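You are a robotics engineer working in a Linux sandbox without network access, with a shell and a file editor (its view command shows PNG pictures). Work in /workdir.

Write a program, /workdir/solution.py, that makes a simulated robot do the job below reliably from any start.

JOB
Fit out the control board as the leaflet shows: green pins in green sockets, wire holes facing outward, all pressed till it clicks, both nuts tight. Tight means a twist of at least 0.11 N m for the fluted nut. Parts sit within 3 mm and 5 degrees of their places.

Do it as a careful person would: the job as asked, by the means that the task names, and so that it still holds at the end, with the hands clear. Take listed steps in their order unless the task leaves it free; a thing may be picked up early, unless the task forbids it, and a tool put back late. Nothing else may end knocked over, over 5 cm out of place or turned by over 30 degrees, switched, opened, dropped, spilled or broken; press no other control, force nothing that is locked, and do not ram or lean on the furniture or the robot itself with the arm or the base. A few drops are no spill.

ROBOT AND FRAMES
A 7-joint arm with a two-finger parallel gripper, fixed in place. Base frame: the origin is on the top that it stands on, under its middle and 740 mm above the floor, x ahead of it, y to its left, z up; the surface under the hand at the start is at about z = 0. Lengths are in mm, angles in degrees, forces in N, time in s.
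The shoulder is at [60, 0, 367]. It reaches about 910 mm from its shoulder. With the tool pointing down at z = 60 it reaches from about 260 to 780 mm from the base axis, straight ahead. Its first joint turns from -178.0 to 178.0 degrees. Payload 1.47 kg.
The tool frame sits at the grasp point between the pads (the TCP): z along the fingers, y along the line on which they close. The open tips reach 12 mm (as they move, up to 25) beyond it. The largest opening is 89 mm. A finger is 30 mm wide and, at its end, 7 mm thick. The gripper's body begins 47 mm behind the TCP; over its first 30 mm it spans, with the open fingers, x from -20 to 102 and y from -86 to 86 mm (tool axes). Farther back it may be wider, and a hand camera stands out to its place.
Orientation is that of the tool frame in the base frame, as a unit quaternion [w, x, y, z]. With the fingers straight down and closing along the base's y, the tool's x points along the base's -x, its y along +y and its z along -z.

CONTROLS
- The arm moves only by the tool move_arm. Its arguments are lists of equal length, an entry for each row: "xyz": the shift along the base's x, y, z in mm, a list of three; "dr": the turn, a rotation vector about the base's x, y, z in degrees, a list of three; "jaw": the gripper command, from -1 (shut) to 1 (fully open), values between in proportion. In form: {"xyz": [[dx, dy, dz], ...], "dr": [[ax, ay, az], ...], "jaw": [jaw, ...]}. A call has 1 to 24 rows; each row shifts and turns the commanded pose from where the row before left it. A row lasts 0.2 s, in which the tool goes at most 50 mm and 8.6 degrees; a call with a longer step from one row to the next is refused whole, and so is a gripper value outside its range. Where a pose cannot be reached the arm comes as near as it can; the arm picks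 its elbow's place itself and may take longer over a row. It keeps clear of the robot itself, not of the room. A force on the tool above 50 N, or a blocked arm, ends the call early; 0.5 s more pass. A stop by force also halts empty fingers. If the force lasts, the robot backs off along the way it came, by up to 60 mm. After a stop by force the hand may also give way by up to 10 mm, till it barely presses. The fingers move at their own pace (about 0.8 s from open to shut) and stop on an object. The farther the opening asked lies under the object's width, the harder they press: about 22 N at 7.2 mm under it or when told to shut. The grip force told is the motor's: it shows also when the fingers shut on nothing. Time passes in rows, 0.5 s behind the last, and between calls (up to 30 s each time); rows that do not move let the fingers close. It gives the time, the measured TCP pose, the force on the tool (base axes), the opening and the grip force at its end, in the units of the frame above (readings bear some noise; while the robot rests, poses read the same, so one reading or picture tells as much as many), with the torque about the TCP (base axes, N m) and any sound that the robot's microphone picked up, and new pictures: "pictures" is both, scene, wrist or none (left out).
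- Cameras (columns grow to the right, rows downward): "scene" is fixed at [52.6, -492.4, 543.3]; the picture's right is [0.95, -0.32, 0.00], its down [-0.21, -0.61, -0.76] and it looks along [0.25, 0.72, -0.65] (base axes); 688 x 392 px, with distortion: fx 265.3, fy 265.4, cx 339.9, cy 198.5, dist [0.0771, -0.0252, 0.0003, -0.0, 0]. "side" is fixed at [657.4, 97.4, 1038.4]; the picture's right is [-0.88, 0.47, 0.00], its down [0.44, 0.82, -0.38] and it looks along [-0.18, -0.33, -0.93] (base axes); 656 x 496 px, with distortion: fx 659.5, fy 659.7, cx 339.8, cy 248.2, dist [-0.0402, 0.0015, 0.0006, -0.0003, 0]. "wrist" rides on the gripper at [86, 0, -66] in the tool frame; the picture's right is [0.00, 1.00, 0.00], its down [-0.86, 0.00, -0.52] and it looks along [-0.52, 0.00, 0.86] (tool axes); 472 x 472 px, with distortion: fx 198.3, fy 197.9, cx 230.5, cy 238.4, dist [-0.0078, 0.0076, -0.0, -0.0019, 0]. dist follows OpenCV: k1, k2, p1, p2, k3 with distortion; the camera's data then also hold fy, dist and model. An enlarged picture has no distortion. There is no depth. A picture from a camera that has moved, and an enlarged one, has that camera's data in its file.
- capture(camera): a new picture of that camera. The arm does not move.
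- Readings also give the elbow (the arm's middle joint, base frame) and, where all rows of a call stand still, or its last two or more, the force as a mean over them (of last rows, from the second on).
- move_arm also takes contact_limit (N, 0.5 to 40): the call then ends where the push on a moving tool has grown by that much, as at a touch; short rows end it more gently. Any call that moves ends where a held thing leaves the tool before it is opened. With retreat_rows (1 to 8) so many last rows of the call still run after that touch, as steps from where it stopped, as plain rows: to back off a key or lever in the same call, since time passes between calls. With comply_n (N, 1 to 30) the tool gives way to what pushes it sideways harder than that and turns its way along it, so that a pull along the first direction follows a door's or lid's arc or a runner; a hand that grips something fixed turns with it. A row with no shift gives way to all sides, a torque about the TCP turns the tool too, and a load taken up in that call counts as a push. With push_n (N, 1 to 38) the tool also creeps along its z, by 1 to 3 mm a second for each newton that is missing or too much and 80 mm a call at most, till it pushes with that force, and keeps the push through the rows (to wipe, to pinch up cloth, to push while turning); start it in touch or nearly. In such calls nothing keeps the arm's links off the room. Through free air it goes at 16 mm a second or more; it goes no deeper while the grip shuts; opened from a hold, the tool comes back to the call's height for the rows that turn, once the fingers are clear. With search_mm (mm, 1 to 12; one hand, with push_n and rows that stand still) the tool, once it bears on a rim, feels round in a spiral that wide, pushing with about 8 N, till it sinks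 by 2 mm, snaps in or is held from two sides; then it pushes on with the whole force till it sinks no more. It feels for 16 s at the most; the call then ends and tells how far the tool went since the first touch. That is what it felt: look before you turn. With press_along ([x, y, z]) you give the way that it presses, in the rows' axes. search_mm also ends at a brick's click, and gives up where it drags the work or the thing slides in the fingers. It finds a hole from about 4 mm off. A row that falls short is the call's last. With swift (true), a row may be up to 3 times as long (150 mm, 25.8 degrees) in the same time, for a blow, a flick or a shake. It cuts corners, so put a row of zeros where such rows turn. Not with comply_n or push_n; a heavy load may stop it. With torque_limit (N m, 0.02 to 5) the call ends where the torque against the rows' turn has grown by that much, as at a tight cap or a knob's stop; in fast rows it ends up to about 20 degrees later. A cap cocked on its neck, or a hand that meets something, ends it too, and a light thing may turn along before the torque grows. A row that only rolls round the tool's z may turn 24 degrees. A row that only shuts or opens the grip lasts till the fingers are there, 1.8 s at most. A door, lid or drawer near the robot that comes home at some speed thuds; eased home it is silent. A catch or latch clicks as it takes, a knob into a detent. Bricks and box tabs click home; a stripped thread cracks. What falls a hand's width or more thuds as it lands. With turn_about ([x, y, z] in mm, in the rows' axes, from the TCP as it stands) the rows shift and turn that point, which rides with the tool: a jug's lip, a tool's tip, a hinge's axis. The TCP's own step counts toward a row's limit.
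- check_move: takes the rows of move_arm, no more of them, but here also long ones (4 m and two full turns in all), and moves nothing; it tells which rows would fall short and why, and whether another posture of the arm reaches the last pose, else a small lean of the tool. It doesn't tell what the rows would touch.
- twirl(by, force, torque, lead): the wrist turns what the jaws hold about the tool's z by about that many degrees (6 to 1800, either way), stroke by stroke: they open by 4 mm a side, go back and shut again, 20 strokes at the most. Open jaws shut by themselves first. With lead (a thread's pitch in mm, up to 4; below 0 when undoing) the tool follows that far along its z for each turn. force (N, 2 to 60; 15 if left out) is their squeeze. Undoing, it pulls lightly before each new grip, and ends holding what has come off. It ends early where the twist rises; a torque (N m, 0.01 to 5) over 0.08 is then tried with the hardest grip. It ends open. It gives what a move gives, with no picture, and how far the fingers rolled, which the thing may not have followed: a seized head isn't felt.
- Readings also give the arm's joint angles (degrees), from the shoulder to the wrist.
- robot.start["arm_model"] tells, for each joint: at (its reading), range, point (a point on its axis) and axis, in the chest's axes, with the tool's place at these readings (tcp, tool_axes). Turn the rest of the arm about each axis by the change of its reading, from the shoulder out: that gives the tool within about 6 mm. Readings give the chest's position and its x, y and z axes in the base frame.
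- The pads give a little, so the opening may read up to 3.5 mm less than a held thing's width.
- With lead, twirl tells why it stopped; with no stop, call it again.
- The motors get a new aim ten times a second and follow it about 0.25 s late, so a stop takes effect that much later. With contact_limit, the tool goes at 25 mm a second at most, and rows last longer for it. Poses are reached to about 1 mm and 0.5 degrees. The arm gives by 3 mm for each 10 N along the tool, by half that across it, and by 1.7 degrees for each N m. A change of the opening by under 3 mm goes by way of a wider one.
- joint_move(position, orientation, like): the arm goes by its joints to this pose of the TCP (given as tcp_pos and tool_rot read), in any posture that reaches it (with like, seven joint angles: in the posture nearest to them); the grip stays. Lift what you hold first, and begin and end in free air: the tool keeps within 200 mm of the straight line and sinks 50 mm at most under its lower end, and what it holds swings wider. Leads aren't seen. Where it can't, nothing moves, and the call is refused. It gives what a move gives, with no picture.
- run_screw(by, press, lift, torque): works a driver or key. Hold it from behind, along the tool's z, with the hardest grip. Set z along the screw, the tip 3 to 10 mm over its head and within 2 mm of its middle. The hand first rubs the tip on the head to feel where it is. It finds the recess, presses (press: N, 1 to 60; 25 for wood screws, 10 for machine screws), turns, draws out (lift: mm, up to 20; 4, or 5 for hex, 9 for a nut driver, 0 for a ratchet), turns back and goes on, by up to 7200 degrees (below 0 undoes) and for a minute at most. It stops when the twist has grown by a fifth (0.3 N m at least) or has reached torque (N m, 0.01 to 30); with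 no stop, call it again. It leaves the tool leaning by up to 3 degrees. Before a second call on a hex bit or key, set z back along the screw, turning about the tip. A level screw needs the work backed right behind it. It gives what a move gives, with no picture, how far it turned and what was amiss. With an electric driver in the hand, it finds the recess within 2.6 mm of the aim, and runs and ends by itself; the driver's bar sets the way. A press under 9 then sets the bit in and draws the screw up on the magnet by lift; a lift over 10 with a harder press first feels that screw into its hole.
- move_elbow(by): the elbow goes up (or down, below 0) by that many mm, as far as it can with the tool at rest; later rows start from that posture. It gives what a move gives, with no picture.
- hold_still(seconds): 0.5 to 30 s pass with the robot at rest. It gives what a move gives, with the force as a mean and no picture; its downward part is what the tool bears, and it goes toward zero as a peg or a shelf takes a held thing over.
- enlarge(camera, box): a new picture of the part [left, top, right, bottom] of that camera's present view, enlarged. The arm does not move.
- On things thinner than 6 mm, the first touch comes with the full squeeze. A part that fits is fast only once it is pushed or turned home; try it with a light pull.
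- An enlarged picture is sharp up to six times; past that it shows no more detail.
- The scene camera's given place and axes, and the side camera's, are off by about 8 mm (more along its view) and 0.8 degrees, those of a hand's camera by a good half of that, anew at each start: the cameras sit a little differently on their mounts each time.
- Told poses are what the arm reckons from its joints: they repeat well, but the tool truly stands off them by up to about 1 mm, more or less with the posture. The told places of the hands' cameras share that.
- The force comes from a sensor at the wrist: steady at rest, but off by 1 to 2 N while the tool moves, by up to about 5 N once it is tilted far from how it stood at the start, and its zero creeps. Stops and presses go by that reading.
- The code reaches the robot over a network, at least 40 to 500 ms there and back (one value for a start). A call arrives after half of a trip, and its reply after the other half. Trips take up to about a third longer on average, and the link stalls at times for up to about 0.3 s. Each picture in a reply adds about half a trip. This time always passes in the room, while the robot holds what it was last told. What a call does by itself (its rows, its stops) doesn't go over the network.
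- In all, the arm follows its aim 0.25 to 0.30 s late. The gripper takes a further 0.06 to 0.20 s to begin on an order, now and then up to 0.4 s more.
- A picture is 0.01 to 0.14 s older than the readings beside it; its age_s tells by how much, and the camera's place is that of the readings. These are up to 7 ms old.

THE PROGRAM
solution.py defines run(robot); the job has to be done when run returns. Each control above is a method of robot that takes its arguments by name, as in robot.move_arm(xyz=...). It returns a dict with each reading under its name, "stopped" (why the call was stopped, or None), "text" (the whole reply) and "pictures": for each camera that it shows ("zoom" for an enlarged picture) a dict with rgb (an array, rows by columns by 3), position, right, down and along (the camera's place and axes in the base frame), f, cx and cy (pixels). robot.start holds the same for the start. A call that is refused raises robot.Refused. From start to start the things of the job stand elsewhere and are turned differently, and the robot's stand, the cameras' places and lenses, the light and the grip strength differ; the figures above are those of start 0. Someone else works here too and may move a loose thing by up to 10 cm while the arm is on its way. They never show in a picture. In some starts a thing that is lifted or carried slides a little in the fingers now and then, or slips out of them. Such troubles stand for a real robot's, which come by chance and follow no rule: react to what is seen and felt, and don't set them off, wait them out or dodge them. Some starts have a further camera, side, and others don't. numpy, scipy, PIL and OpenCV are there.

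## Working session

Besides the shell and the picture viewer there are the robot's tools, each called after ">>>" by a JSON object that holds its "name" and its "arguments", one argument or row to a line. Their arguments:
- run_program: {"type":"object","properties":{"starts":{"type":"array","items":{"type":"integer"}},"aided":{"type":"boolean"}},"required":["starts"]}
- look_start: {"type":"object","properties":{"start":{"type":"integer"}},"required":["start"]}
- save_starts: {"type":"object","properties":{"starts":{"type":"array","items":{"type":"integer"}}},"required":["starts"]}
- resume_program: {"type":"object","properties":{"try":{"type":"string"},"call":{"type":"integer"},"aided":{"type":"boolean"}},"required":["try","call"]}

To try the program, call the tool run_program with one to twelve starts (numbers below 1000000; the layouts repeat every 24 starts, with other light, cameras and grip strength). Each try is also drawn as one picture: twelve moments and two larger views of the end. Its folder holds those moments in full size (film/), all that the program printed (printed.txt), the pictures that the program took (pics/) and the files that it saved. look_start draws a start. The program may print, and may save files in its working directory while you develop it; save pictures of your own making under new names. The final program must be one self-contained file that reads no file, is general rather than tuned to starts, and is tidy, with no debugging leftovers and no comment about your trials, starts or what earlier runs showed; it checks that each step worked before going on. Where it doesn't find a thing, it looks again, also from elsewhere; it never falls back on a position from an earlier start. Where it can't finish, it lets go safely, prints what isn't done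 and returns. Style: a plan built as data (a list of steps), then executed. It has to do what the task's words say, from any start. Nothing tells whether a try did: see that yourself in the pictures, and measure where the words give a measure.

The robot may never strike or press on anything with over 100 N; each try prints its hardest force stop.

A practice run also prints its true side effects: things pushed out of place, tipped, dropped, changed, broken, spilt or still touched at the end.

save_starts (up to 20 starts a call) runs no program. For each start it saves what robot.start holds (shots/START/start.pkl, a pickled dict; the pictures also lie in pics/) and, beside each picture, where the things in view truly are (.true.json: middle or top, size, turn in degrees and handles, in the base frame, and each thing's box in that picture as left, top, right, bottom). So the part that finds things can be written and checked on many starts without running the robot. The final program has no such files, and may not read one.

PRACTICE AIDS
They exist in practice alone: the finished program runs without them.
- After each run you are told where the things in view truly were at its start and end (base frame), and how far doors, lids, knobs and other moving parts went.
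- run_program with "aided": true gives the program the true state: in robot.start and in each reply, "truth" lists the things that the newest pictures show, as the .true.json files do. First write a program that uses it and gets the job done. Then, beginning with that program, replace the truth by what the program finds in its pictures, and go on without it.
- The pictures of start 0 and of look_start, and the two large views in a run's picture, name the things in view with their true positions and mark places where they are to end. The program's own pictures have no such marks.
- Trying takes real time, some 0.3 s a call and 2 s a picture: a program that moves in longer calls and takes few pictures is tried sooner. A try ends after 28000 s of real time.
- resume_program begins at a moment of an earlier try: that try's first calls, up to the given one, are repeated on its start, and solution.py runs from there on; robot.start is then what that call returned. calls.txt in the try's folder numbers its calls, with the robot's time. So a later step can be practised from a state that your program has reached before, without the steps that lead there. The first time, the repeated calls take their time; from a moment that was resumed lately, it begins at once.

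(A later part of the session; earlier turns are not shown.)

```bash
cd /workdir && cat src/i_scout.py; cat shim.py; cat t_steps.py
```

```text
# ---------------------------------------------------------------- looking round

DOWNWARD, OUTWARD, FAR_OUT = 0, 25, 45


def stereo_points(first, second, hand):
    """Points in space, and their colours, from two views taken side by side."""
    baseline = second.camera[:3, 3] - first.camera[:3, 3]
    right = baseline / norm(baseline)
    down = np.cross(first.camera[:3, 2] + second.camera[:3, 2], right)
    axes = np.c_[right, down / norm(down), np.cross(right, down / norm(down))]
    span, (width, height) = 128, first.size
    rays = np.dstack([*((np.mgrid[-span:width, 0:height].T - first.size / 2) / first.f).transpose(2, 0, 1), np.ones((height, width + span))]) @ axes.T
    images, masks = [], []
    for view in (first, second):
        pixels = view.project(view.camera[:3, 3] + 500 * rays)
        images.append(np.clip(view.sample(pixels) * 120, 0, 255).astype(np.uint8))
        masks.append(view.shows(pixels, 4) & ~view.lookup(hand, pixels))
    matcher = cv2.StereoSGBM_create(0, span, 5, 600, 2400, 1, 0, 15, 150, 1, cv2.STEREO_SGBM_MODE_HH)
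    disparity = matcher.compute(*images) / 16
    rows, columns = np.nonzero((disparity > 8) & masks[0])
    both = masks[1][rows, np.maximum(columns - disparity[rows, columns].astype(int), 0)]
    rows, columns = rows[both], columns[both]
    points = first.camera[:3, 3] + rays[rows, columns] * first.f * norm(baseline) / disparity[rows, columns, None]
    return points, images[0][rows, columns] / 120 - 0.05


def solid_part(points, cell=10.0):
    """The cells that many points fall in and that hang together in large lumps."""
    cells, counts = np.unique(np.rint(points / cell).astype(int), axis=0, return_counts=True)
    cells = cells[counts >= 3]
    grid = np.zeros(np.ptp(cells, axis=0) + 1, bool)
    index = tuple((cells - cells.min(0)).T)
    grid[index] = True
    lumps = ndimage.label(grid, np.ones((3, 3, 3)))[0][index]
    return cells[np.bincount(lumps)[lumps] > 40] * cell


def unseen_walls(points, views):
    """What reaches up to the rim of all pictures is taken to go on upward."""
    above = points + 50 * UP
    feet = points[~np.any([view.shows(view.project(above)) for view in views], axis=0)]
    walls = (feet[:, None] + np.arange(0, 700, 10)[:, None] * UP).reshape(-1, 3)
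    return thinned(walls[walls[:, 2] < 700], 18)


def blobs(view, mask, least, most, height):
    """Place and area of the patches of a mask whose area in mm² is within bounds; large ones first."""
    closed = cv2.morphologyEx(mask.astype(np.uint8), cv2.MORPH_CLOSE, np.ones((3, 3)))
    _, _, stats, centres = cv2.connectedComponentsWithStats(closed)
    places = view.on_level(centres, height)[1:]
    areas = stats[1:, cv2.CC_STAT_AREA] * (view.depth(places) / view.f) ** 2
    return [(places[k], areas[k]) for k in np.argsort(-areas) if least < areas[k] < most]


def stands_free(spot, area, view, bare):
    return view.lookup(bare, view.project(ring(spot, 0.75 * np.sqrt(area) + 9))).mean() > 0.3


def silhouette(scene, view, margin=0):
    """The pixels that the bodies of a scene may cover."""
    mask = np.zeros(view.size[::-1], np.uint8)
    for body, pose in scene:
        if view.depth(apply(pose, body.points)).min() > 20:
            cv2.fillConvexPoly(mask, cv2.convexHull(view.project(apply(pose, body.points)).astype(np.int32)), 1)
    return cv2.dilate(mask, np.ones((2 * margin + 1,) * 2)) > 0


class Scout:
    """Moves the hand about, maps the bench and finds the board and the parts."""

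    def __init__(self, arm, eye, room):
        self.arm, self.eye, self.room, self.pairs, self.tiles, self.level = arm, eye, room, {}, {}, None
        self.bearing = heading(arm.pose[:3, 3] - arm.kinematics.foot)

    def station(self, bearing, lean):
        place = shift(*self.arm.kinematics.foot) @ turn(z=bearing) @ shift(450 if lean else 370, 0, 345)
        return place @ turn(z=180) @ turn(y=lean) @ TOOL_DOWN

    def viewpoint(self, target, yaw, lean, distance):
        tool = turn(z=yaw) @ turn(y=lean) @ TOOL_DOWN
        return shift(*(target - apply(tool @ self.eye.mount, [0, 0, distance]))) @ tool

    def stations(self):
        return [(self.bearing + a, OUTWARD) for a in (-50, -25, 0, 25, 50)] + [(self.bearing + a, DOWNWARD) for a in (45, 15, -15, -45)]

    def way_to(self, goal, joints, load):
        """Poses and postures that lead to a goal, over higher ground where the direct way is not clear; or None."""
        arm, room = self.arm, self.room
        boxes, points = hand_boxes(arm.opening, arm.opening), room.obstacles()
        boxes = boxes if load is None else np.r_[boxes, [[load.min(0), load.max(0)]]]
        raised = [shift(z=np.clip(260 - pose[2, 3], 0, 110)) @ pose for pose in (arm.pose, goal)]
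        up, down = [(pose, arm.kinematics.refine(pose, near)) for pose, near in zip(raised, (arm.joints, joints))]
        high = [(pose, room.posture(pose)) for pose in (self.station(self.bearing, DOWNWARD) @ shift(z=60), self.station(self.bearing, DOWNWARD))]
        detours = [[], [up], [down], [up, down]] + [way for top in high for way in ([top], [up, top], [top, down], [up, top, down])]
        for extra, detour in product((22, 6), detours):
            legs = detour + [(goal, joints)]
            postures = [arm.joints] + [posture for _, posture in legs]
            if all(p is not None for p in postures) and all(room.way_is_clear(a, b, boxes, points, extra) for a, b in zip(postures, postures[1:])):
                return legs
        return None

    def travel(self, goal, joints=None, load=None):
        """Takes the hand to a pose in free air; where it is hemmed in, it first feels its way upward."""
        arm, joints = self.arm, self.room.posture(goal) if joints is None else joints
        if joints is None:
            raise Trouble("the hand can't get there")
        legs = self.way_to(goal, joints, load)
        if legs is None and arm.pose[2, 3] < 250:
            arm.move(shift(z=100) @ arm.pose, pace=5, contact_limit=8)
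            legs = self.way_to(goal, joints, load)
        if legs is None:
            raise Trouble("no clear way was found")
        for pose, posture in legs:
            arm.swing(posture, pose)

    def visit(self, goal):
        """Takes the empty hand to a pose from which to look; False if there is no room or no way."""
        if room_ahead(goal, hand_boxes(FULL_OPENING, FULL_OPENING), self.room.obstacles() + [0, 0, 0, 20], 0, np.zeros(1))[0] < 0:
            return False
        try:
            self.travel(goal)
        except Trouble:
            return False
        return True

    def take_pair(self, bearing, lean):
        views = [self.eye.whole_view() for aside in (-3.5, 3.5) if self.visit(self.station(bearing + aside, lean))]
        if len(views) == 2:
            self.pairs[bearing, lean] = views, self.eye.hand_mask(views[1]), self.eye.error
        return len(views) == 2

    def map_tall_things(self):
        found = []
        for views, hand, error in self.pairs.values():
            found.append(stereo_points(*[view.moved(inv(error) @ self.eye.error) for view in views], hand)[0])
        points = np.concatenate(found)
        self.level = solid_part(points[np.abs(points[:, 2]) < 10] * [1, 1, 0])
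        points = points[(points[:, 2] > 28) & (norm(points - self.arm.kinematics.foot, axis=1) < 1050)]
        for body, pose in self.room.scene():
            points = points[~is_within(body, pose, points, 22)]
        points = solid_part(points)
        far = points[norm((points - self.arm.kinematics.foot)[:, :2], axis=1) > 350]
        self.room.set_tall(np.r_[points, unseen_walls(far, [views[0] for views, _, _ in self.pairs.values()])])

    def learn_bench_colour(self, views, hand):
        points, colours = stereo_points(*views, hand)
        level = colours[np.abs(points[:, 2]) < 22]
        if len(level) > 5000:
            self.eye.bench = np.median(level, axis=0) * views[0].bench
        return len(level) > 5000

    def spot_board(self, sag):
        view = self.eye.whole_view()
        for place, _ in blobs(view, colour_evidence(view.image)[..., COLOUR_NAMES.index("pcb")] > 0.3, 2500, 30000, PCB_TOP):
            sighting = search(BOARD, [np.eye(4)], self.eye.look(place, 165), place, 70, sag=sag)
            if sighting.quality > 0.45 and sighting.agreement > 0.4:
                return sighting.pose
        return None

    def find_board(self):
        for aside in (0, 30, -30, 60, -60, 90, -90, 15, -15, 45, -45):
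            place = (self.bearing + aside, OUTWARD)
            if self.take_pair(*place) and self.learn_bench_colour(*self.pairs[place][:2]):
                self.room.board = self.spot_board(8)
                if self.room.board is not None:
                    return
        raise Trouble("the control board was not found")

    def calibrate(self):
        """Measures how the camera sits on the hand, from the board seen from several sides and from the fingers."""
        arm, eye, room = self.arm, self.eye, self.room
        flat = levelled(room.board, BOARD_LEVEL)
        target, sightings = apply(flat, [0, -15, PCB_TOP]), []

        def add(body, pose, view, leeway, slack, known):
            sighting = sight(body, pose, view, leeway, slack=slack)
            fit = fit_pose(body, sighting.pose, view, leeway, reaches=(4, 3))
            if fit.quality > (0.58 if known is None else 0.42):
                sightings.append((view.camera @ inv(eye.error), view.camera, body, fit, known))
                eye.error, room.board = solve_mount(sightings, flat)

        for yaw, lean in ((180, 25), (215, 0), (260, 0), (300, 0), (180, 0), (140, 0), (100, 0), (60, 0)):
            tool = self.viewpoint(target, self.bearing + yaw, lean, 300)
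            if self.visit(tool):
                add(BOARD, room.board, eye.look(target, 105), [8, 8, 8, 1, 1, 1.5], 12 if len(sightings) < 3 else 5, None)
        if len(sightings) < 3:
            raise Trouble("the board was not seen clearly from enough sides")
        self.travel(self.station(self.bearing + 15, OUTWARD))
        for opening in (45, 30, 18):
            arm.grip(opening)
            add(fingers_body(arm.opening), arm.pose, eye.look(apply(arm.pose, [8, 0, 10]), opening / 2 + 20), [2, 2, 2, 0.3, 0.3, 0.3], 2.5, arm.pose)
        arm.grip(FULL_OPENING)

    def station_view(self, bearing, lean):
        """A picture of the bench from a station, or None if the hand can't get there."""
        if not self.visit(self.station(bearing, lean)):
            return None
        return self.eye.enlarge(self.eye.width * np.array([0.5, 0.29 if lean else 0.38]), self.eye.width / 4)

    def bare_mask(self, view):
        return ~self.eye.hand_mask(view) & (colour_evidence(view.image)[..., 1:].max(-1) < 0.25)

    def is_known(self, kind, spot):
        return any(is_within(t.kind.body, t.pose, [spot], 4)[0] for t in self.room.loose if t.kind is not BRACKET or kind is BRACKET)

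    def hunt(self, wanted, place, any_rest):
        """Takes a closer look at each patch of a wanted colour that shows from a station, and strikes off the parts found."""
        view = self.station_view(*place)
        if view is None:
            return
        evidence, bare = colour_evidence(view.image), self.bare_mask(view)
        hidden = self.eye.hand_mask(view) | silhouette(self.room.board_scene(), view)
        for kind in list(dict.fromkeys(wanted)):
            body, mask = kind.body, (evidence[..., kind.colours].max(-1) > 0.3) & ~hidden
            for spot, area in blobs(view, mask, 0.15 * body.radius ** 2, 4 * body.radius ** 2, body.middle[2] / 2):
                if kind in wanted and not self.is_known(kind, spot) and stands_free(spot, area, view, bare):
                    close = self.eye.look(spot, 1.4 * body.radius + 10)
                    others = [(fingers_body(self.arm.opening), self.arm.pose)] + self.room.scene()
                    sighting = search(body, kind.rests if any_rest else kind.rests[:1], close, spot, 0.5 * body.radius + 5, others)
                    if sighting.is_convincing():
                        self.room.loose.append(Thing(kind, sighting.pose))
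                        wanted.remove(kind)
        self.tiles[place] = view, bare

    def map_clutter(self):
        """Sorts the bench into bare places and those where something unknown lies."""
        grid = np.mgrid[-900:900:3.0, -900:900:3.0, 3:4].reshape(3, -1).T + self.arm.kinematics.foot
        seen, bare = np.zeros((2, len(grid)), bool)
        for view, mask in self.tiles.values():
            pixels = view.project(grid)
            shown = view.shows(pixels) & (view.depth(grid) > 50)
            seen[shown] |= ~view.lookup(silhouette(self.room.scene(), view, 3), pixels[shown])
            bare[shown] |= view.lookup(mask, pixels[shown])
        unknown = (seen & ~bare).reshape(600, 600)
        unknown = ndimage.binary_opening(unknown, np.ones((2, 2))) & ~ndimage.binary_erosion(unknown, iterations=5)
        unknown, bare = grid[unknown.ravel()], thinned(grid[bare], 15)
        for body, pose in self.room.scene():
            unknown = unknown[~is_within(body, pose, unknown, 6)]
        self.room.clutter = thinned(unknown, 4) + 7 * UP
        tree = KDTree(self.level)
        self.room.bare = bare[np.all([tree.query(bare + offset)[0] < 20 for offset in ring(0, 45)[::3]], axis=0)]

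    def look_down_on(self, place, radius, distance=340):
        """A picture from well above a place, or None if the hand can't get there."""
        bearing = heading(place - self.arm.kinematics.foot)
        for lean, yaw in product((15, 35), (180, 220, 140, 260, 100)):
            if self.visit(self.viewpoint(place, bearing + yaw, lean, distance)):
                self.arm.grip(FULL_OPENING)
                return self.eye.look(place, radius)
        return None

    def follow_board(self):
        """Makes sure of the board's place, and looks round for it if it has been moved."""
        room, known = self.room, self.room.board
        view = self.look_down_on(apply(known, [0, -15, PCB_TOP]), 125)
        if view:
            sighting = sight_board(known, view, [5, 5, 0.3, 0.15, 0.15, 3], room.scene()[1:], 10)
            if sighting.quality > 0.55 and sighting.agreement > 0.4:
                return room.move_board(sighting.pose)
        for place in sorted(self.stations(), key=lambda place: abs(place[0] - self.bearing)):
            pose = self.spot_board(0.5) if self.visit(self.station(*place)) else None
            if pose is not None:
                return room.move_board(pose)
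        raise Trouble("the control board was not found again")

    def leads(self, kind, view):
        """The places of patches of the kind's colour that nothing known explains, on the bench or on the board."""
        body, scene, bare, spots = kind.body, self.room.scene(), self.bare_mask(view), []
        mask = (colour_evidence(painted_over(view, scene).image)[..., kind.colours].max(-1) > 0.3) & ~self.eye.hand_mask(view)
        for spot, area in blobs(view, mask, 0.15 * body.radius ** 2, 4 * body.radius ** 2, 0):
            depth = min(cast(scene, view, view.project([spot]))[0][0], view.depth(spot))
            spot += (view.camera[:3, 3] - spot) * (1 - (depth - 6) / view.depth(spot))
            on_bench = (norm(self.room.bare - spot, axis=1) < 70).any() and stands_free(spot, area, view, bare)
            if (on_bench or self.room.is_over_board(spot, 10)) and not self.is_known(kind, spot):
                spots.append(spot)
        return spots[:4]

    def examine(self, kind, spot):
        """Looks from close by whether a part lies at a spot, in whatever way; True if it does."""
        body, room = kind.body, self.room
        radius, within = 1.4 * body.radius + 10, 0.5 * body.radius + 5
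        view = self.look_down_on(spot, radius, 150 + radius) or self.look_down_on(spot, radius)
        if view is None:
            return False
        scene = [(fingers_body(self.arm.opening), self.arm.pose)] + room.scene()
        best = flat = search(body, kind.rests, view, spot, within, scene)
        on_board = room.is_over_board(apply(flat.pose, body.middle), 3)
        if on_board or room.is_over_board(spot, body.radius) or 0.4 < flat.merit() < 0.7:
            askew = search_askew(body, view, spot, within, scene)
            best = askew if on_board or askew.merit() > flat.merit() + 0.1 else flat
        thing = Thing(kind, best.pose, askew=best is not flat)
        if not best.is_convincing() or self.is_known(kind, thing.middle()):
            return False
        room.loose.append(thing)
        return True

    def seek(self, kind, near, aside=0):
        """Looks again for a part: round a place, on the board, then from every station; True if it is found."""
        def views():
            yield self.look_down_on(near, 170)
            yield self.look_down_on(self.room.board[:3, 3], 130, 240)
            for bearing, lean in sorted(self.stations(), key=lambda place: norm(self.station(*place)[:2, 3] - near[:2])):
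                yield self.station_view(bearing + aside, lean)

        examined = []
        for view in filter(None, views()):
            for spot in self.leads(kind, view):
                if all(norm(spot - other) > 15 for other in examined):
                    examined.append(spot)
                    if self.examine(kind, spot):
                        return True
        return False

    def survey(self, kinds):
        self.arm.move(shift(z=max(0.0, 380 - self.arm.pose[2, 3])) @ self.arm.pose)
        self.find_board()
        self.bearing = heading(self.room.board[:3, 3] - self.arm.kinematics.foot)
        for place in [(self.bearing + a, FAR_OUT) for a in (35, 0, -35)] + self.stations():
            self.take_pair(*place)
        self.map_tall_things()
        self.calibrate()
        self.map_tall_things()
        wanted = list(kinds)
        for place in self.stations():
            self.hunt(wanted, place, False)
        for place in self.stations():
            if wanted:
                self.hunt(wanted, (place[0] + 12, place[1]), True)
        self.map_tall_things()
        self.map_clutter()


# ---- dev shim
import pickle as _pk, time as _tm, os as _os, traceback as _tb
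np.set_printoptions(suppress=True,linewidth=200,precision=2)
_T0=_tm.time(); _CAP=3000
_log=open('log.txt','w'); _n=[0]; _S={'calls':0}
def log(*a): print(f"[{_S['calls']}]",*a,file=_log,flush=True)
def _overlay(view,scene,name):
    rgb=np.clip((view.image-0.05)*view.bench,0,255); im=(255*(rgb[:,:,::-1]/255.)**0.75).astype(np.uint8).copy()
    b,p=scene[0]; e=visible_edges(b,p,list(scene[1:]),view,step=4)
    for u in e.pixels: cv2.circle(im,tuple(np.round(u).astype(int).tolist()),0,(0,255,255),-1)
    cv2.imwrite(f'v{_S["calls"]:04d}_{name}.jpg',im)
def _name(body):
    for k,v in globals().items():
        if isinstance(v,Kind) and v.body is body: return k
    return 'BOARD' if body is BOARD else 'FINGERS'
_sight=sight; _search=search
def sight(body,pose,view,leeway,others=(),*a,**k):
    s=_sight(body,pose,view,leeway,others,*a,**k); _S['view']=view
    if not _S.get('in'):
        import sys; fr=sys._getframe(1); me=fr.f_locals.get('self'); arm=getattr(me,'arm',None)
        with open('sights.pkl','ab') as fh: _pk.dump(dict(call=_S['calls'],who=fr.f_code.co_name,name=_name(body),prior=pose,pose=s.pose,q=s.quality,a=s.agreement,leeway=leeway,camera=view.camera,bench=view.bench,tool=arm and arm.pose,opening=arm and arm.opening),fh)
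        log('  sight',_name(body),'d',apply(s.pose,body.middle)-apply(pose,body.middle),six_of(s.pose@inv(pose))[3:],'q %.2f a %.2f'%s[1:3]); _overlay(view,[(body,s.pose)]+list(others),_name(body))
    return s
def search(body,rests,view,near,within,others=(),*a,**k):
    _S['in']=1; t=_tm.time(); s=_search(body,rests,view,near,within,others,*a,**k); _S['in']=0
    log('  search',_name(body),len(rests),'at',apply(s.pose,body.middle),'yaw %.0f tilt %.0f'%(heading(s.pose[:,0]),angle_between(s.pose[:3,2],UP)),'q %.2f a %.2f'%s[1:3],'%.1fs'%(_tm.time()-t)); _overlay(view,[(body,s.pose)]+list(others),'s_'+_name(body))
    return s
_sa=search_askew
def search_askew(body,view,near,within,scene):
    _S['in']=1; t=_tm.time(); s=_sa(body,view,near,within,scene); _S['in']=0; m=apply(s.pose,body.middle)
    log('  askew',_name(body),'at',m,'tilt %.0f'%angle_between(s.pose[:3,2],UP),'q %.2f a %.2f'%s[1:3],'%.1fs'%(_tm.time()-t),_truth(m)); _overlay(view,[(body,s.pose)]+list(scene),'a_'+_name(body))
    _pk.dump(dict(name=_name(body),near=near,within=within,scene=[(_name(b),p) for b,p in scene],camera=view.camera,bench=view.bench,truth=_S.get('truth')),open(f'a{_S["calls"]:04d}.pkl','wb'))
    return s
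_slide_of=slide_of
def slide_of(marks,view,tool):
    t=_tm.time(); m,g=_slide_of(marks,view,tool); c=marks.points.mean(0)
    log('  slide',apply(m,c)-c,'pitch %.1f gain %.3f n %d %.1fs'%(six_of(m)[4],g,len(marks.points),_tm.time()-t))
    rgb=np.clip((view.image-0.05)*view.bench,0,255); im=(255*(rgb[:,:,::-1]/255.)**0.75).astype(np.uint8).copy()
    for u in view.project(apply(tool,marks.points)): cv2.circle(im,tuple(np.round(u).astype(int).tolist()),0,(0,255,255),-1)
    for u in view.project(apply(tool@m,marks.points)): cv2.circle(im,tuple(np.round(u).astype(int).tolist()),0,(255,0,255),-1)
    cv2.imwrite(f'v{_S["calls"]:04d}_slide.jpg',im)
    _pk.dump(dict(points=marks.points,normals=marks.normals,camera=view.camera,f=view.f,centre=view.centre,bench=view.bench,tool=tool,truth=_S.get('truth')),open(f's{_S["calls"]:04d}.pkl','wb'))
    return m,g
class _Robot:
    def __init__(s,r): s.r=r; s.start=r.start; s.Refused=r.Refused
    def __getattr__(s,n):
        def f(**k):
            _S['calls']+=1
            if _tm.time()-_T0>_CAP and not _S.get('over'): _S['over']=1; raise Defeat('DEV TIME CAP')
            try: r=getattr(s.r,n)(**k)
            except s.Refused as e: log(n,'REFUSED',str(e)[:200]); raise
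            if 'truth' in r and n=='enlarge': _S['truth']=r['truth']
            if n=='enlarge' and not _S.get('k'): _S['k']=1; log('enlarge keys',list(r))
            if n=='enlarge' and any(w in r['text'] for w in ('heard','snap','thud')): log('enlarge HEARD',r['text'][:300])
            if n!='enlarge':
                o={a:b for a,b in k.items() if a not in('xyz','dr','jaw','position','orientation','like')}
                extra={a:b for a,b in r.items() if a not in s.start and a not in('truth','mean force','stops so far') and not a.startswith('stopped') and not a.startswith('joints allow')}
                log(n,len(k.get('xyz',[])) or '',o or '','t',r['time'],r['tcp_pos'],'F',r['contact_force'],'w',r['gripper_width'],r['gripper_force'],'j',(str(np.round(r['joint angles']).astype(int))+(' DEV %.0f'%np.abs(np.array(r['joint angles'])-k['like']).max() if np.abs(np.array(r['joint angles'])-k['like']).max()>25 else '')) if n=='joint_move' else '',(r['stopped'] or '').replace('the force on the tool changed by as much as was asked','TOUCH').split('; the commanded')[0][:140],extra or '','')
            return r
        return f
def _trace(cls,name,fmt):
    f=getattr(cls,name)
    def g(s,*a,**k):
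        t=_tm.time()
        try: r=f(s,*a,**k)
        except Trouble as e: log('!!',name,'TROUBLE',e); raise
        log('--',name,fmt(s,a,r),'%.0fs'%(_tm.time()-t)); return r
    setattr(cls,name,g)
def _truth(p):
    T=_S.get('truth')
    if not T: return ''
    L=T if isinstance(T,list) else T.get('things',[])
    if not L: return ''
    t=min(L,key=lambda t:norm(np.array(t['centre'])-p)); return f"TRUE {t['name']} d {np.array(t['centre'])-p} yaw {t['yaw']} tilt {t['tilt']}"
if 'Fitter' in globals():
    _ln=lambda T:'%.0f'%angle_between(T[:3,2],-UP)
    _hp=lambda s:apply(s.arm.pose@s.hold.pose,s.hold.body.middle)
    _trace(Fitter,'choose',lambda s,a,r:f"{a[0].name}: at {r[0].middle()} lean {_ln(r[0].pose@r[1].tool)}/{r[1].goal and _ln(r[1].goal.pose@r[1].tool)} w {r[1].width:.1f} cost {r[1].cost:.1f} {'ROUGH' if r[1].goal is None else ('STAGE' if r[1].goal.pose is r[1].goal.rest else 'TIP') if r[1].goal.onward else ''}")
    _trace(Hand,'close_on',lambda s,a,r:f"vs plan {six_of(s.hold.pose@a[1].tool)} marks {len(s.hold.marks.points)} z {a[0].pose[2,3]:.1f} {_truth(_hp(s))}")
    _trace(Hand,'check_hold',lambda s,a,r:f"{'SLID '+str(apply(s.hold.pose,s.hold.body.middle)-apply(s.hold.taken,s.hold.body.middle))+str(six_of(s.hold.pose@inv(s.hold.taken))[3:]) if r else ''} {_truth(_hp(s))}")
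    def _flip(s,a,r):
        t=a[0]
        if len(t.kind.symmetries)>1: return _truth(t.middle())
        _S['in']=1; m=[sight(t.kind.body,t.pose@turn(z=y),_S['view'],AT_REST,s.scene(t),2) for y in (0,180)]; _S['in']=0
        return 'flip q %.2f/%.2f a %.2f/%.2f'%(m[0][1],m[1][1],m[0][2],m[1][2])+' yaw %.0f '%heading(t.pose[:,0])+_truth(t.middle())
    _trace(Hand,'look_again',_flip)
    _trace(Fitter,'line_up',lambda s,a,r:f"home {r:.1f}")
    _trace(Hand,'set_down',lambda s,a,r:"")
    _trace(Fitter,'standing_in',lambda s,a,r:f"{r is not None}")
    _trace(Hand,'lay_aside',lambda s,a,r:"")
    _trace(Hand,'drag_clear',lambda s,a,r:f"{a[0].middle()}")
    _trace(Scout,'leads',lambda s,a,r:f"{a[0].name} {[x.round() for x in r]}")
    _trace(Scout,'examine',lambda s,a,r:f"{r} {_truth(a[1])}")
    def _hs(s,a,r):
        st,t=a; out=f"{r:.1f}"
        if len(st.kind.symmetries)==1:
            _S['in']=1; m=[sight(st.kind.body,s.room.board@st.seat@turn(z=y),_S['view'],[0.3,0.3,2,1,1,3],s.scene(t)) for y in (0,180)]; _S['in']=0
            out+=' flip q %.2f/%.2f a %.2f/%.2f'%(m[0][1],m[1][1],m[0][2],m[1][2])
        return out+' '+_truth(apply(s.room.board@st.seat,st.kind.body.middle))
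    _trace(Fitter,'height_seen',_hs)
    _trace(Fitter,'recover',lambda s,a,r:"")
    _trace(Scout,'seek',lambda s,a,r:f'{a[0].name} {r}')
    _trace(Scout,'survey',lambda s,a,r:f"{len(s.room.loose)} parts, err {six_of(s.eye.error)}")
    _trace(Fitter,'attempt',lambda s,a,r:"DONE "+a[0].name)
    _way=Scout.way_to
    def _wt(s,goal,joints,load):
        r=_way(s,goal,joints,load)
        if r is None:
            log('NO WAY from',s.arm.joints,'to',joints); room=s.room
            _pk.dump(dict(goal=goal,joints=joints,load=load,at=s.arm.joints,pose=s.arm.pose,opening=s.arm.opening,board=room.board,loose=[(_name(t.kind.body),t.pose) for t in room.loose],fitted=[x.name for x in room.fitted]),open(f'noway{_S["calls"]}.pkl','wb'))
        return r
    Scout.way_to=_wt
    _survey=Scout.survey
    def _sv(s,kinds):
        _survey(s,kinds); room=s.room
        _pk.dump(dict(error=s.eye.error,bench=s.eye.bench,board=room.board,loose=[(_name(t.kind.body),t.pose) for t in room.loose],tall=room.tall,clutter=room.clutter,bare=room.bare,bearing=s.bearing,start={k:v for k,v in s.arm.robot.start.items() if k!='pictures'}),open('world.pkl','wb'))
    Scout.survey=_sv
if 'run' in globals():
    _run=run
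    def run(robot):
        t=_tm.time()
        try: _run(_Robot(robot))
        finally: print('real %.0f s'%(_tm.time()-t))
def _load(fitter,robot):
    import glob
    for f in glob.glob('/workdir/data/world*.pkl'):
        w=_pk.load(open(f,'rb'))
        if np.allclose(w['start']['tcp_pos'],robot.start['tcp_pos'],atol=.3) and np.allclose(w['start']['joint angles'],robot.start['joint angles'],atol=.3): break
    else: raise SystemExit('no world')
    room=fitter.room; room.board=w['board']; room.tall=w['tall']; room.tall_tree=KDTree(room.tall); room.clutter=w['clutter']; room.bare=w['bare']
    room.loose=[Thing(globals()[n],p) for n,p in w['loose']]
    for t in room.loose:
        if t.kind is SPACER: room.clutter=room.clutter[norm((room.clutter-t.middle())[:,:2],axis=1)>40]
    fitter.eye.error=w['error']; fitter.eye.bench=w['bench']; fitter.scout.bearing=w['bearing']
    fitter.arm.move(shift(z=max(0.0, 380 - fitter.arm.pose[2, 3])) @ fitter.arm.pose)
    T=fitter.scout.station(w['bearing']+30,OUTWARD); fitter.arm.swing(room.posture(T),T)
def run(robot):
    robot=_Robot(robot); t=_tm.time(); fitter=Fitter(robot); _load(fitter,robot)
    try:
        fitter.work_through([PLAN[k] for k in eval(open('/workdir/steps.txt').read())])
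    except (Trouble,Defeat) as e: print('NOT DONE',e)
    fitter.withdraw()
    print('real %.0f'%(_tm.time()-t))
```

```bash
cd /workdir && cat src/a_geom.py src/g_kinds.py src/h_room.py; cat ed.py build.py
```

```text
"""Fits out the control board as its leaflet shows, guided by the hand camera.

Lengths are in mm, angles in degrees. A pose is a 4 x 4 matrix in the base frame.
"""
import re
from collections import Counter, deque, namedtuple
from copy import copy
from functools import cache
from itertools import islice, product

import cv2
import numpy as np
from numpy.linalg import inv, norm
from scipy import ndimage
from scipy.optimize import least_squares
from scipy.spatial import ConvexHull, KDTree
from scipy.spatial.transform import Rotation

# ---------------------------------------------------------------- poses

UP = np.array([0.0, 0.0, 1.0])


def shift(x=0.0, y=0.0, z=0.0):
    pose = np.eye(4)
    pose[:3, 3] = x, y, z
    return pose


def turn(x=0.0, y=0.0, z=0.0):
    pose = np.eye(4)
    pose[:3, :3] = Rotation.from_rotvec([x, y, z], degrees=True).as_matrix()
    return pose


def motion(six):
    return shift(*six[:3]) @ turn(*six[3:])


def six_of(pose):
    return np.r_[pose[:3, 3], Rotation.from_matrix(pose[:3, :3]).as_rotvec(degrees=True)]


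def apply(pose, points):
    return np.asarray(points, float) @ pose[:3, :3].T + pose[:3, 3]


def turned_about(point, x=0.0, y=0.0, z=0.0):
    return shift(*point) @ turn(x, y, z) @ shift(*-np.asarray(point))


def heading(vector):
    return np.degrees(np.arctan2(vector[1], vector[0]))


def levelled(pose, height):
    return shift(*pose[:2, 3], height) @ turn(z=heading(pose[:, 0]))


def ring(centre, radius):
    around = np.radians(np.arange(0, 360, 15))
    return centre + radius * np.c_[np.cos(around), np.sin(around), 0 * around]


def angle_between(a, b):
    return np.degrees(np.arccos(np.clip(a @ b / norm(a) / norm(b), -1, 1)))


def facing_down(direction):
    """The turn that takes a direction to straight down."""
    return turn(y=180 - angle_between(direction, UP)) @ turn(z=-heading(direction))


# ---------------------------------------------------------------- kinds of part, and how they can be held

FINGER_PLAY = 7.0
SIDE_STEPS = np.arange(-20.0, 21.0)

# Two opposite faces: the turn of their normal from the part's y, their distance and their extent,
# the slope of the normal, and the steps in which the hand's pitch about it is tried.
Pinch = namedtuple("Pinch", "angle width breadth bottom top slope stride", defaults=[0, 15])
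# The deepest useful pose of the tool in the part's frame, the face's square millimetres in the tool's
# x and z, and the room that the part itself leaves the hand.
Grip = namedtuple("Grip", "tool width boxes face room")


def room_ahead(tool, boxes, points, floor, steps=SIDE_STEPS, behind=0.0):
    """How far the hand may go along its z (below 0: must draw back), for each step along its x.

    points: x, y, z and the margin to keep from each. behind: so much of the way there must be free too.
    """
    up = tool[2, :3]
    height = (np.where(up > 0, boxes[:, 0], boxes[:, 1]) @ up).min() + tool[2, 3] - floor
    room = (height + steps * up[0]) / max(-up[2], 0.05)
    local = np.c_[apply(inv(tool), points[:, :3]), points[:, 3]]
    x, y, z, margin = local[(np.abs(local[:, :3] - [25, 0, -160]) < [130, 115, 205]).all(1)].T
    for low, high in boxes:
        near = (y + margin > low[1]) & (y - margin < high[1]) & (z + margin > low[2] - behind) & (z - margin < high[2])
        if near.any():
            inside = np.abs(x[near, None] - steps - (low[0] + high[0]) / 2) < (high[0] - low[0]) / 2 + margin[near, None]
            room = np.minimum(room, np.where(inside, (z - margin - high[2])[near, None], np.inf).min(0))
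    return room


def with_margin(points, margin):
    return np.c_[points, np.full(len(points), margin)]


def grips_at(body, pinch):
    across, along = np.arange(0.5 - pinch.breadth / 2, pinch.breadth / 2), np.arange(pinch.top - 0.5, pinch.bottom, -1)
    frame = shift(z=along.mean()) @ turn(z=pinch.angle) @ turn(x=pinch.slope)
    face = apply(frame, [(x, 0, z) for x in across for z in along - along.mean()])
    boxes, grips = hand_boxes(pinch.width, pinch.width + FINGER_PLAY), []
    for pitch in range(-180, 180, pinch.stride):
        tool = frame @ turn(y=pitch) @ TOOL_DOWN
        depths = apply(inv(tool), face)[:, 2]
        tool = tool @ shift(z=min(depths.max() + 4, depths.min() + 18) - tip_reach(pinch.width))
        room = room_ahead(tool, boxes, with_margin(body.outline, 0.7), -1e6)
        grips.append(Grip(tool, pinch.width, boxes, apply(inv(tool), face)[:, ::2], np.minimum(room, 0)))
    return grips


def resting_poses(body, symmetries):
    """The different ways in which a body can lie on the bench, the most upright first."""
    planes = np.unique(ConvexHull(body.points).equations.round(4) + 0.0, axis=0)
    normals, heights = planes[:, :3], -(planes[:, :3] @ body.weight + planes[:, 3])
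    nudged = [normals @ turn(*nudge)[:3, :3] for nudge in np.r_[6 * np.eye(3), -6 * np.eye(3)]]
    steady = np.all([(tilted @ normals.T / heights).argmax(1) == np.arange(len(planes)) for tilted in nudged], axis=0)
    downs = []
    for down in sorted(normals[steady], key=lambda n: (n[2], -abs(n[0]))):
        if all(angle_between(down, alike[:3, :3] @ other) > 17 for other in downs for alike in symmetries):
            downs.append(down)
    poses = []
    for down in downs:
        pose = facing_down(down)
        poses.append(shift(*-apply(pose, body.weight)[:2], BENCH_TOP - apply(pose, body.points)[:, 2].min()) @ pose)
    return poses


def tipped_poses(body, rest):
    """Poses just above the bench from which a body, let go, rocks back into a resting pose."""
    points = apply(rest, body.points)
    for way in ring(0, 1)[::6]:
        edge = (points[points[:, 2] < BENCH_TOP + 0.1] @ way).max()
        angle = 0.55 * heading([apply(rest, body.weight)[2], edge])
        pose = turned_about(edge * way, *angle * np.cross(UP, way)) @ rest
        yield shift(z=BENCH_TOP + 3 - apply(pose, body.points)[:, 2].min()) @ pose


class Kind:
    """A kind of part.

    folds: how often a turn repeats it. lean: how far the hand may lean when fitting it. firm: the mm² that
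    the pads should hold then. perches: it is too flat to be taken firmly from the bench, and is first laid on a terminal block.
    """

    def __init__(self, name, body, colours, pinches, folds=1, lean=30, two_ended=False, firm=26, perches=False):
        self.name, self.body, self.colours, self.lean = name, body, [COLOUR_NAMES.index(c) for c in colours], lean
        self.firm, self.perches = firm, perches
        self.symmetries = [turn(z=360 * k / folds) for k in range(folds)]
        angles = sorted({(360 * k // folds + half) % 360 for k in range(folds) for half in (0, 180)})
        self.grips = [g for pinch in pinches for a in angles for g in grips_at(body, pinch._replace(angle=pinch.angle + a))]
        if two_ended:
            self.symmetries += [alike @ turned_about(body.middle, y=180) for alike in self.symmetries]
        self.rests = resting_poses(body, self.symmetries)


DRIVER_PINCHES = [Pinch(0, 13.9, 9, 10.2, 22), Pinch(90, 8.9, 14, 10.2, 22), Pinch(0, 20.4, 16, 8.2, 10.2), Pinch(90, 16.7, 20, 8.2, 10.2)]
TERMINAL_PINCHES = [Pinch(0, 11.9, 14, 8.5, 22.5), Pinch(90, 15.4, 11, 8.5, 22.5)]
FUSE_PINCHES = [Pinch(0, 18.8, 5, 7, 19, stride=10), Pinch(0, 19, 5, 5, 14, slope=90)] + [Pinch(0, 25, 5, 6, 13, slope=a) for a in (-48, 48)]
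AXIS_DRIVER = Kind("axis driver", driver_body("purple"), ["purple"], DRIVER_PINCHES)
EXTRUDER_DRIVER = Kind("extruder driver", driver_body("red"), ["red"], DRIVER_PINCHES)
GREEN_TERMINAL = Kind("green terminal block", terminal_body("green"), ["green"], TERMINAL_PINCHES)
ORANGE_TERMINAL = Kind("orange terminal block", terminal_body("orange"), ["orange"], TERMINAL_PINCHES)
BLUE_FUSE = Kind("blue fuse", fuse_body("blue"), ["blue"], FUSE_PINCHES, folds=2, firm=35, perches=True)
RED_FUSE = Kind("red fuse", fuse_body("red"), ["red"], FUSE_PINCHES, folds=2, firm=35, perches=True)
RADIO = Kind("radio module", radio_body(), ["white", "metal"], [Pinch(0, 24.9, 16, 8.2, 10.2), Pinch(90, 16.6, 20, 7.2, 10.2)])
SPACER = Kind("spacer", spacer_body(), ["yellow"], [Pinch(0, 14, 5, 0, 31.6)], folds=12, two_ended=True)
BRACKET = Kind("fan bracket", bracket_body(), ["lime"], [Pinch(0, 45.8, 20, 0, 8)], folds=2, lean=15)
NUT = Kind("fluted nut", nut_body(), ["black"], [Pinch(0, 20.7, 6, 0, 11)], folds=10, lean=0)
FAN = Kind("fan", fan_body(), ["black", "yellow"], [Pinch(0, 40, 20, 0, 10)], folds=4, lean=15)


# ---------------------------------------------------------------- what stands on the bench, and ways past it

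LIFT, DRAW_BACK = 20.0, 70.0
LEAST_AREA = 11


def is_within(body, pose, points, margin):
    local = apply(inv(pose), points)
    return ((local > body.low - margin) & (local < body.high + margin)).all(1)


class Thing:
    """A loose part and its pose.

    askew: it rests on something unforeseen, so that its pose is only roughly known.
    tries: how often it has been tried to make it fast there. has_clicked: it was heard to click there.
    """

    def __init__(self, kind, pose, askew=False, has_clicked=False):
        self.kind, self.pose, self.askew, self.tries, self.has_clicked = kind, pose, askew, 0, has_clicked

    def middle(self):
        return apply(self.pose, self.kind.body.middle)


class Room:
    """All that is known to take up space: the board, the parts, tall furniture and low clutter."""

    def __init__(self, kinematics):
        self.kinematics, self.board, self.loose, self.fitted = kinematics, None, [], []
        self.clutter, self.bare = np.zeros((0, 3)), np.zeros((0, 3))
        self.set_tall(np.zeros((0, 3)))

    def set_tall(self, points):
        column = [apply(turn(z=a), [55, 0, z]) + self.kinematics.foot for a in range(0, 360, 20) for z in range(120, 440, 20)]
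        self.tall = np.r_[points, column]
        self.tall_tree = KDTree(self.tall)

    def is_over_board(self, point, margin):
        return is_within(BOARD, self.board, [point * [1, 1, 0]], margin)[0]

    def is_on_board(self, thing):
        return self.is_over_board(thing.middle(), 3)

    def move_board(self, pose):
        for thing in filter(self.is_on_board, self.loose):
            thing.pose = pose @ inv(self.board) @ thing.pose
        self.board = pose

    def board_scene(self):
        return [] if self.board is None else [(BOARD, self.board)] + [(step.kind.body, self.board @ step.seat) for step in self.fitted]

    def scene(self, without=None):
        return self.board_scene() + [(thing.kind.body, thing.pose) for thing in self.loose if thing is not without]

    def obstacles(self, without=None):
        fixed = [with_margin(apply(pose, body.outline), 0.8) for body, pose in self.board_scene()]
        loose = [with_margin(apply(t.pose, t.kind.body.outline), 2.5) for t in self.loose if t is not without]
        return np.concatenate(fixed + loose + [with_margin(self.clutter, 1.5), with_margin(self.tall, 11)])

    def spare_spots(self, without=None):
        """A few roomy places within easy reach, where a part can be set down."""
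        reach = norm((self.bare - self.kinematics.foot)[:, :2], axis=1)
        places = self.bare[(reach > 380) & (reach < 590)]
        if not len(places):
            return []
        space = KDTree(self.obstacles(without)[:, :2]).query(places[:, :2])[0]
        merit = np.minimum(space, 90) - 0.05 * norm(places - self.board[:3, 3], axis=1)
        spots = []
        for k in np.argsort(-merit):
            if space[k] > 35 and len(spots) < 3 and all(norm(places[k] - spot) > 70 for spot in spots):
                spots.append(places[k] * [1, 1, 0])
        return spots

    def perches(self, kind):
        """The tops of the fitted terminal blocks, if this kind of part is laid on them."""
        return [self.board @ step.seat @ shift(z=step.kind.body.high[2] - BENCH_TOP) for step in self.fitted
                if kind.perches and step.kind in (GREEN_TERMINAL, ORANGE_TERMINAL)]

    def is_in_view(self, place, tool):
        return self.tall_tree.query(np.linspace(place, apply(tool, CAMERA_PLACE), 25))[0].min() > 13

    def clearance(self, joints):
        """By how many mm the arm's links keep farther off the bench, tall things and its own column than they must."""
        points = self.kinematics.forward(joints)[1]
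        links = np.concatenate([np.linspace(points[a], points[b], 8) for a, b in ((3, 4), (5, 6))])
        wrist = points[4] - self.kinematics.foot
        return min(links[:, 2].min() - 75, self.tall_tree.query(links)[0].min() - 68, max(norm(wrist[:2]) - 185, wrist[2] - 450))

    def posture(self, *tools, spare=0.0):
        """Joint angles for the last pose, if the arm reaches all of them in turn and stays clear."""
        joints = None
        for tool in tools:
            joints = self.kinematics.solve(tool) if joints is None else self.kinematics.refine(tool, joints)
            if joints is None or self.clearance(joints) < spare:
                return None
        return joints

    def way_is_clear(self, start, end, boxes, points, extra):
        """Whether hand and arm stay clear while the joints turn evenly; midway by an extra margin."""
        ends = np.array([self.kinematics.forward(joints)[0][:3, 3] for joints in (start, end)])
        least = min(self.clearance(start), 0) - 2
        for joints in np.linspace(start, end, int(np.abs(end - start).max() / 3) + 3)[1:-1]:
            tool = self.kinematics.forward(joints)[0]
            margin = min(extra, 0.2 * norm(ends - tool[:3, 3], axis=1).min()) - 0.5
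            if room_ahead(tool, boxes, points + [0, 0, 0, margin], 15, np.zeros(1))[0] < 0 or self.clearance(joints) < least:
                return False
        return True


def hover_over(tool):
    return shift(z=LIFT) @ tool @ shift(z=-DRAW_BACK)


def is_like(tool, others):
    return any(norm((tool - other)[:3, 3]) < 25 and np.trace(tool[:3, :3].T @ other[:3, :3]) > 2.9 for other in others)


class Stand:
    """A pose that a part has or is to have, with the cost of each grip that is possible there.

    rest: its pose once it is let go there. onward: for a stand on the way, tells whether the part gets on from there.
    """

    def __init__(self, kind, pose, rest, lean, room, points, onward):
        self.kind, self.pose, self.rest, self.points, self.onward, self.rooms = kind, pose, rest, points, onward, {}
        self.floor = min(apply(rest, kind.body.points)[:, 2].min(), room.board[2, 3] + PCB_TOP) + 0.6
        self.way = tuple(pose[2].round(1))
        tools = pose @ np.array([grip.tool for grip in kind.grips])
        leans = np.degrees(np.arccos(np.clip(-tools[:, 2, 2], -1, 1)))
        across = turn(z=heading(pose[:3, 3] - room.kinematics.foot) - 90)[:3, 0]
        costs = 0.6 * (leans / 30) ** 2 + 0.15 * (1 + tools[:, :3, 1] @ across)
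        self.costs = {k: costs[k] for k in np.flatnonzero((leans < lean + 4) & (np.abs(tools[:, 2, 1]) < 0.33))}

    def floor_room(self, k):
        return room_ahead(self.pose @ self.kind.grips[k].tool, self.kind.grips[k].boxes, self.points[:0], self.floor)

    def is_cramped(self, tool, boxes):
        """Whether the fingers would pass close beside something."""
        return room_ahead(self.pose @ tool, boxes, self.points + [0, 0, 0, 1.2], 0, np.zeros(1))[0] < -3.5

    def room(self, k):
        if k not in self.rooms:
            grip = self.kind.grips[k]
            self.rooms[k] = room_ahead(self.pose @ grip.tool, grip.boxes, self.points, self.floor, behind=DRAW_BACK)
        return self.rooms[k]


# Carrying a part from where it is to a goal, or with no goal to a spare spot: the tool's pose in the part's frame,
# the width that is pinched, and the opening on the way in.
Carry = namedtuple("Carry", "cost tool width opening goal")


def firmest_hold(grip, room):
    """The step along x and the depth at which the pads hold most of the face, and that area."""
    pad_end = np.maximum(room, -40) + tip_reach(grip.width) - 1.4
    inside = np.minimum(15 - np.abs(grip.face[:, :1] - SIDE_STEPS), pad_end - grip.face[:, 1:])
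    areas = np.clip(inside + 0.5, 0, 1).sum(0)
    best = (areas * (1 - 0.004 * np.abs(SIDE_STEPS))).argmax()
    return grip.tool @ shift(SIDE_STEPS[best], 0, room[best]), areas[best]


def rough_pinches(outline, frame):
    """Pinches that close along a frame's y on opposite spots of any shape: how well each holds, the tool's pose and the width."""
    x, y, z = apply(inv(frame), outline).T
    for side, depth in product((0, -7, 7, -11, 11, -14, 14, -17, 17), z.min() + np.array([3, 4.5, 6, 8, 10, 13])):
        inside = np.minimum(15 - np.abs(x - side), depth - z)
        touched = y[inside > -1]
        if len(touched) and np.ptp(touched) > 4:
            low, high = touched.min(), touched.max()
            spots = [np.c_[x, z, inside][(inside > 1.5) & (np.abs(y - end) < 0.8)] for end in (low, high)]
            if all(map(len, spots)):
                gaps = np.max([a.min(0) - b.max(0) for a, b in (spots, spots[::-1])], axis=0)
                skew = norm(np.maximum(gaps[:2], 0)) / (high - low)
                hold = min(np.sqrt(min(len(spot), 8)) / 2 + min(spot[:, 2].max(), 6) / 3 - norm(spot[:, :2].mean(0)) / 15 for spot in spots)
                if skew < 0.3:
                    yield hold - 4 * skew, frame @ shift(side, (low + high) / 2, depth - tip_reach(high - low)), high - low


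class Planner:
    """Chooses how to take a part to its seat: in one go, or setting it down on the way.

    firm: the mm² that the pads are to hold at the seat. shunned: poses of the tool that are not to be used.
    """

    def __init__(self, room, thing, seat, firm, shunned):
        self.room, self.kind, self.firm, self.shunned = room, thing.kind, firm, shunned
        self.points, self.spots, self.stages = room.obstacles(thing), room.spare_spots(thing), {}
        self.start = self.stand(thing.pose)
        self.seats = [self.stand(room.board @ seat @ alike, self.kind.lean) for alike in self.kind.symmetries]

    def stand(self, pose, lean=70, onward=None, rest=None):
        return Stand(self.kind, pose, pose if rest is None else rest, lean, self.room, self.points, onward)

    def best_carry(self, start, goals, least):
        pairs = sorted((cost + goal.costs[k], n, k) for n, goal in enumerate(goals) for k, cost in start.costs.items() if k in goal.costs)
        best, limit, hopeless = None, np.inf, set()
        for cost, n, k in pairs:
            grip, goal = self.kind.grips[k], goals[n]
            if cost + 25 / len(grip.face) >= limit or k in hopeless or (k, goal.way) in hopeless:
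                continue
            room = np.minimum(grip.room, start.room(k))
            if firmest_hold(grip, np.minimum(room, goal.floor_room(k)))[1] < least:
                hopeless.add((k, goal.way))
                continue
            tool, area = firmest_hold(grip, np.minimum(room, goal.room(k)))
            if area < least:
                continue
            cost += 25 / area + 0.6 * goal.is_cramped(tool, grip.boxes)
            if cost >= limit:
                continue
            if not self.works(start, tool):
                hopeless.add(k)
            elif self.works(goal, tool) and (goal.onward is None or goal.onward()):
                best, limit = Carry(cost, tool, grip.width, grip.width + FINGER_PLAY, goal), cost - 0.1
        return best

    def works(self, stand, grip):
        tool, middle = stand.pose @ grip, apply(stand.pose, self.kind.body.middle)
        return (not is_like(tool, self.shunned) and all(self.room.is_in_view(middle, pose) for pose in (tool, hover_over(tool)))
                and self.room.posture(shift(z=-3) @ tool, hover_over(tool), spare=7) is not None)

    def stage(self, level):
        """Stands on the terminal blocks (level 0), or at the spare spots in one way of lying each: at rest, and tipped.

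        Each tells whether the part gets on from there by way of lower levels.
        """
        if level not in self.stages:
            rest, (plain, tipped) = self.kind.rests[max(level - 1, 0)], self.stages.setdefault(level, ([], []))
            tips = list(tipped_poses(self.kind.body, rest)) if level else []
            for place, yaw in product([shift(*spot) for spot in self.spots] if level else self.room.perches(self.kind),
                                      range(0, 360, 30 if level else 180)):
                place = place @ turn(z=yaw)
                onward = cache(lambda n=len(plain): self.next_carry(plain[n], level) is not None)
                plain.append(self.stand(place @ rest, onward=onward))
                tipped += [self.stand(place @ tip, onward=onward, rest=place @ rest) for tip in tips]
        return self.stages[level]

    def next_carry(self, start, levels):
        carry = self.best_carry(start, self.seats, self.firm)
        for level, tier in product(range(levels), (0, 1)):
            carry = carry or self.best_carry(start, self.stage(level)[tier], LEAST_AREA)
        return carry

    def first_carry(self):
        down = self.start.pose[2, :3]
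        gaps = [min(angle_between(down, alike[:3, :3] @ rest[2, :3]) for alike in self.kind.symmetries) for rest in self.kind.rests]
        return self.next_carry(self.start, int(np.argmin(gaps)) + 2)

    def rough_carry(self):
        """Any pinch that is good enough to move the part to a spare spot, however it lies."""
        pose, body, pinches = self.start.pose, self.kind.body, []
        centre, outline = apply(pose, body.weight), apply(pose, body.outline)
        ground = relief(self.room.board_scene(), centre - 50, centre + 50, 2.5).reshape(-1, 3)
        near = np.r_[self.points[norm(self.points[:, :3] - centre, axis=1) < 60], with_margin(ground, 0.3)]
        for yaw, roll, lean in product(range(0, 180, 10), (0, -12, 12, -25, 25), range(-60, 61, 15)):
            frame = shift(*centre) @ turn(z=yaw) @ turn(x=roll) @ turn(y=lean) @ TOOL_DOWN
            pinches += [((lean / 50) ** 2 + abs(roll) / 50 - hold, tool, width) for hold, tool, width in rough_pinches(outline, frame)]
        pinches.sort(key=lambda pinch: pinch[0])
        for play, (cost, tool, width) in product((FINGER_PLAY - 1, 3.5), pinches):
            boxes = hand_boxes(width, width + play)
            if room_ahead(tool, boxes[:6], near, 0, np.zeros(1), DRAW_BACK)[0] >= 0:
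                for turned in sorted((tool, tool @ turn(z=180)), key=lambda turned: turned[:3, 0] @ (centre - self.room.kinematics.foot)):
                    if room_ahead(turned, boxes, self.points, 0, np.zeros(1), DRAW_BACK)[0] >= 0 and self.works(self.start, inv(pose) @ turned):
                        return Carry(cost, inv(pose) @ turned, width, width + play, None)
        return None


def sub(f,a,b,n=1):
    f=f if '/' in f or f.endswith('.py') else __import__('glob').glob(f'/workdir/src/{f}*.py')[0]
    s=open(f).read(); assert s.count(a)>=1,(f,a); open(f,'w').write(s.replace(a,b) if n==0 else s.replace(a,b,n))
def cut(f,a,b,new):
    f=f if '/' in f or f.endswith('.py') else __import__('glob').glob(f'/workdir/src/{f}*.py')[0]
    s=open(f).read(); i=s.index(a); j=s.index(b,i+1) if b else len(s); open(f,'w').write(s[:i]+new+s[j:])
import glob,sys
code=''.join(open(f).read() for f in sorted(glob.glob('/workdir/src/*.py'))).rstrip()+'\n'
for extra in sys.argv[1:]: code+='\n\n'+open(f'/workdir/{extra}').read()
open('/workdir/solution.py','w').write(code)
```

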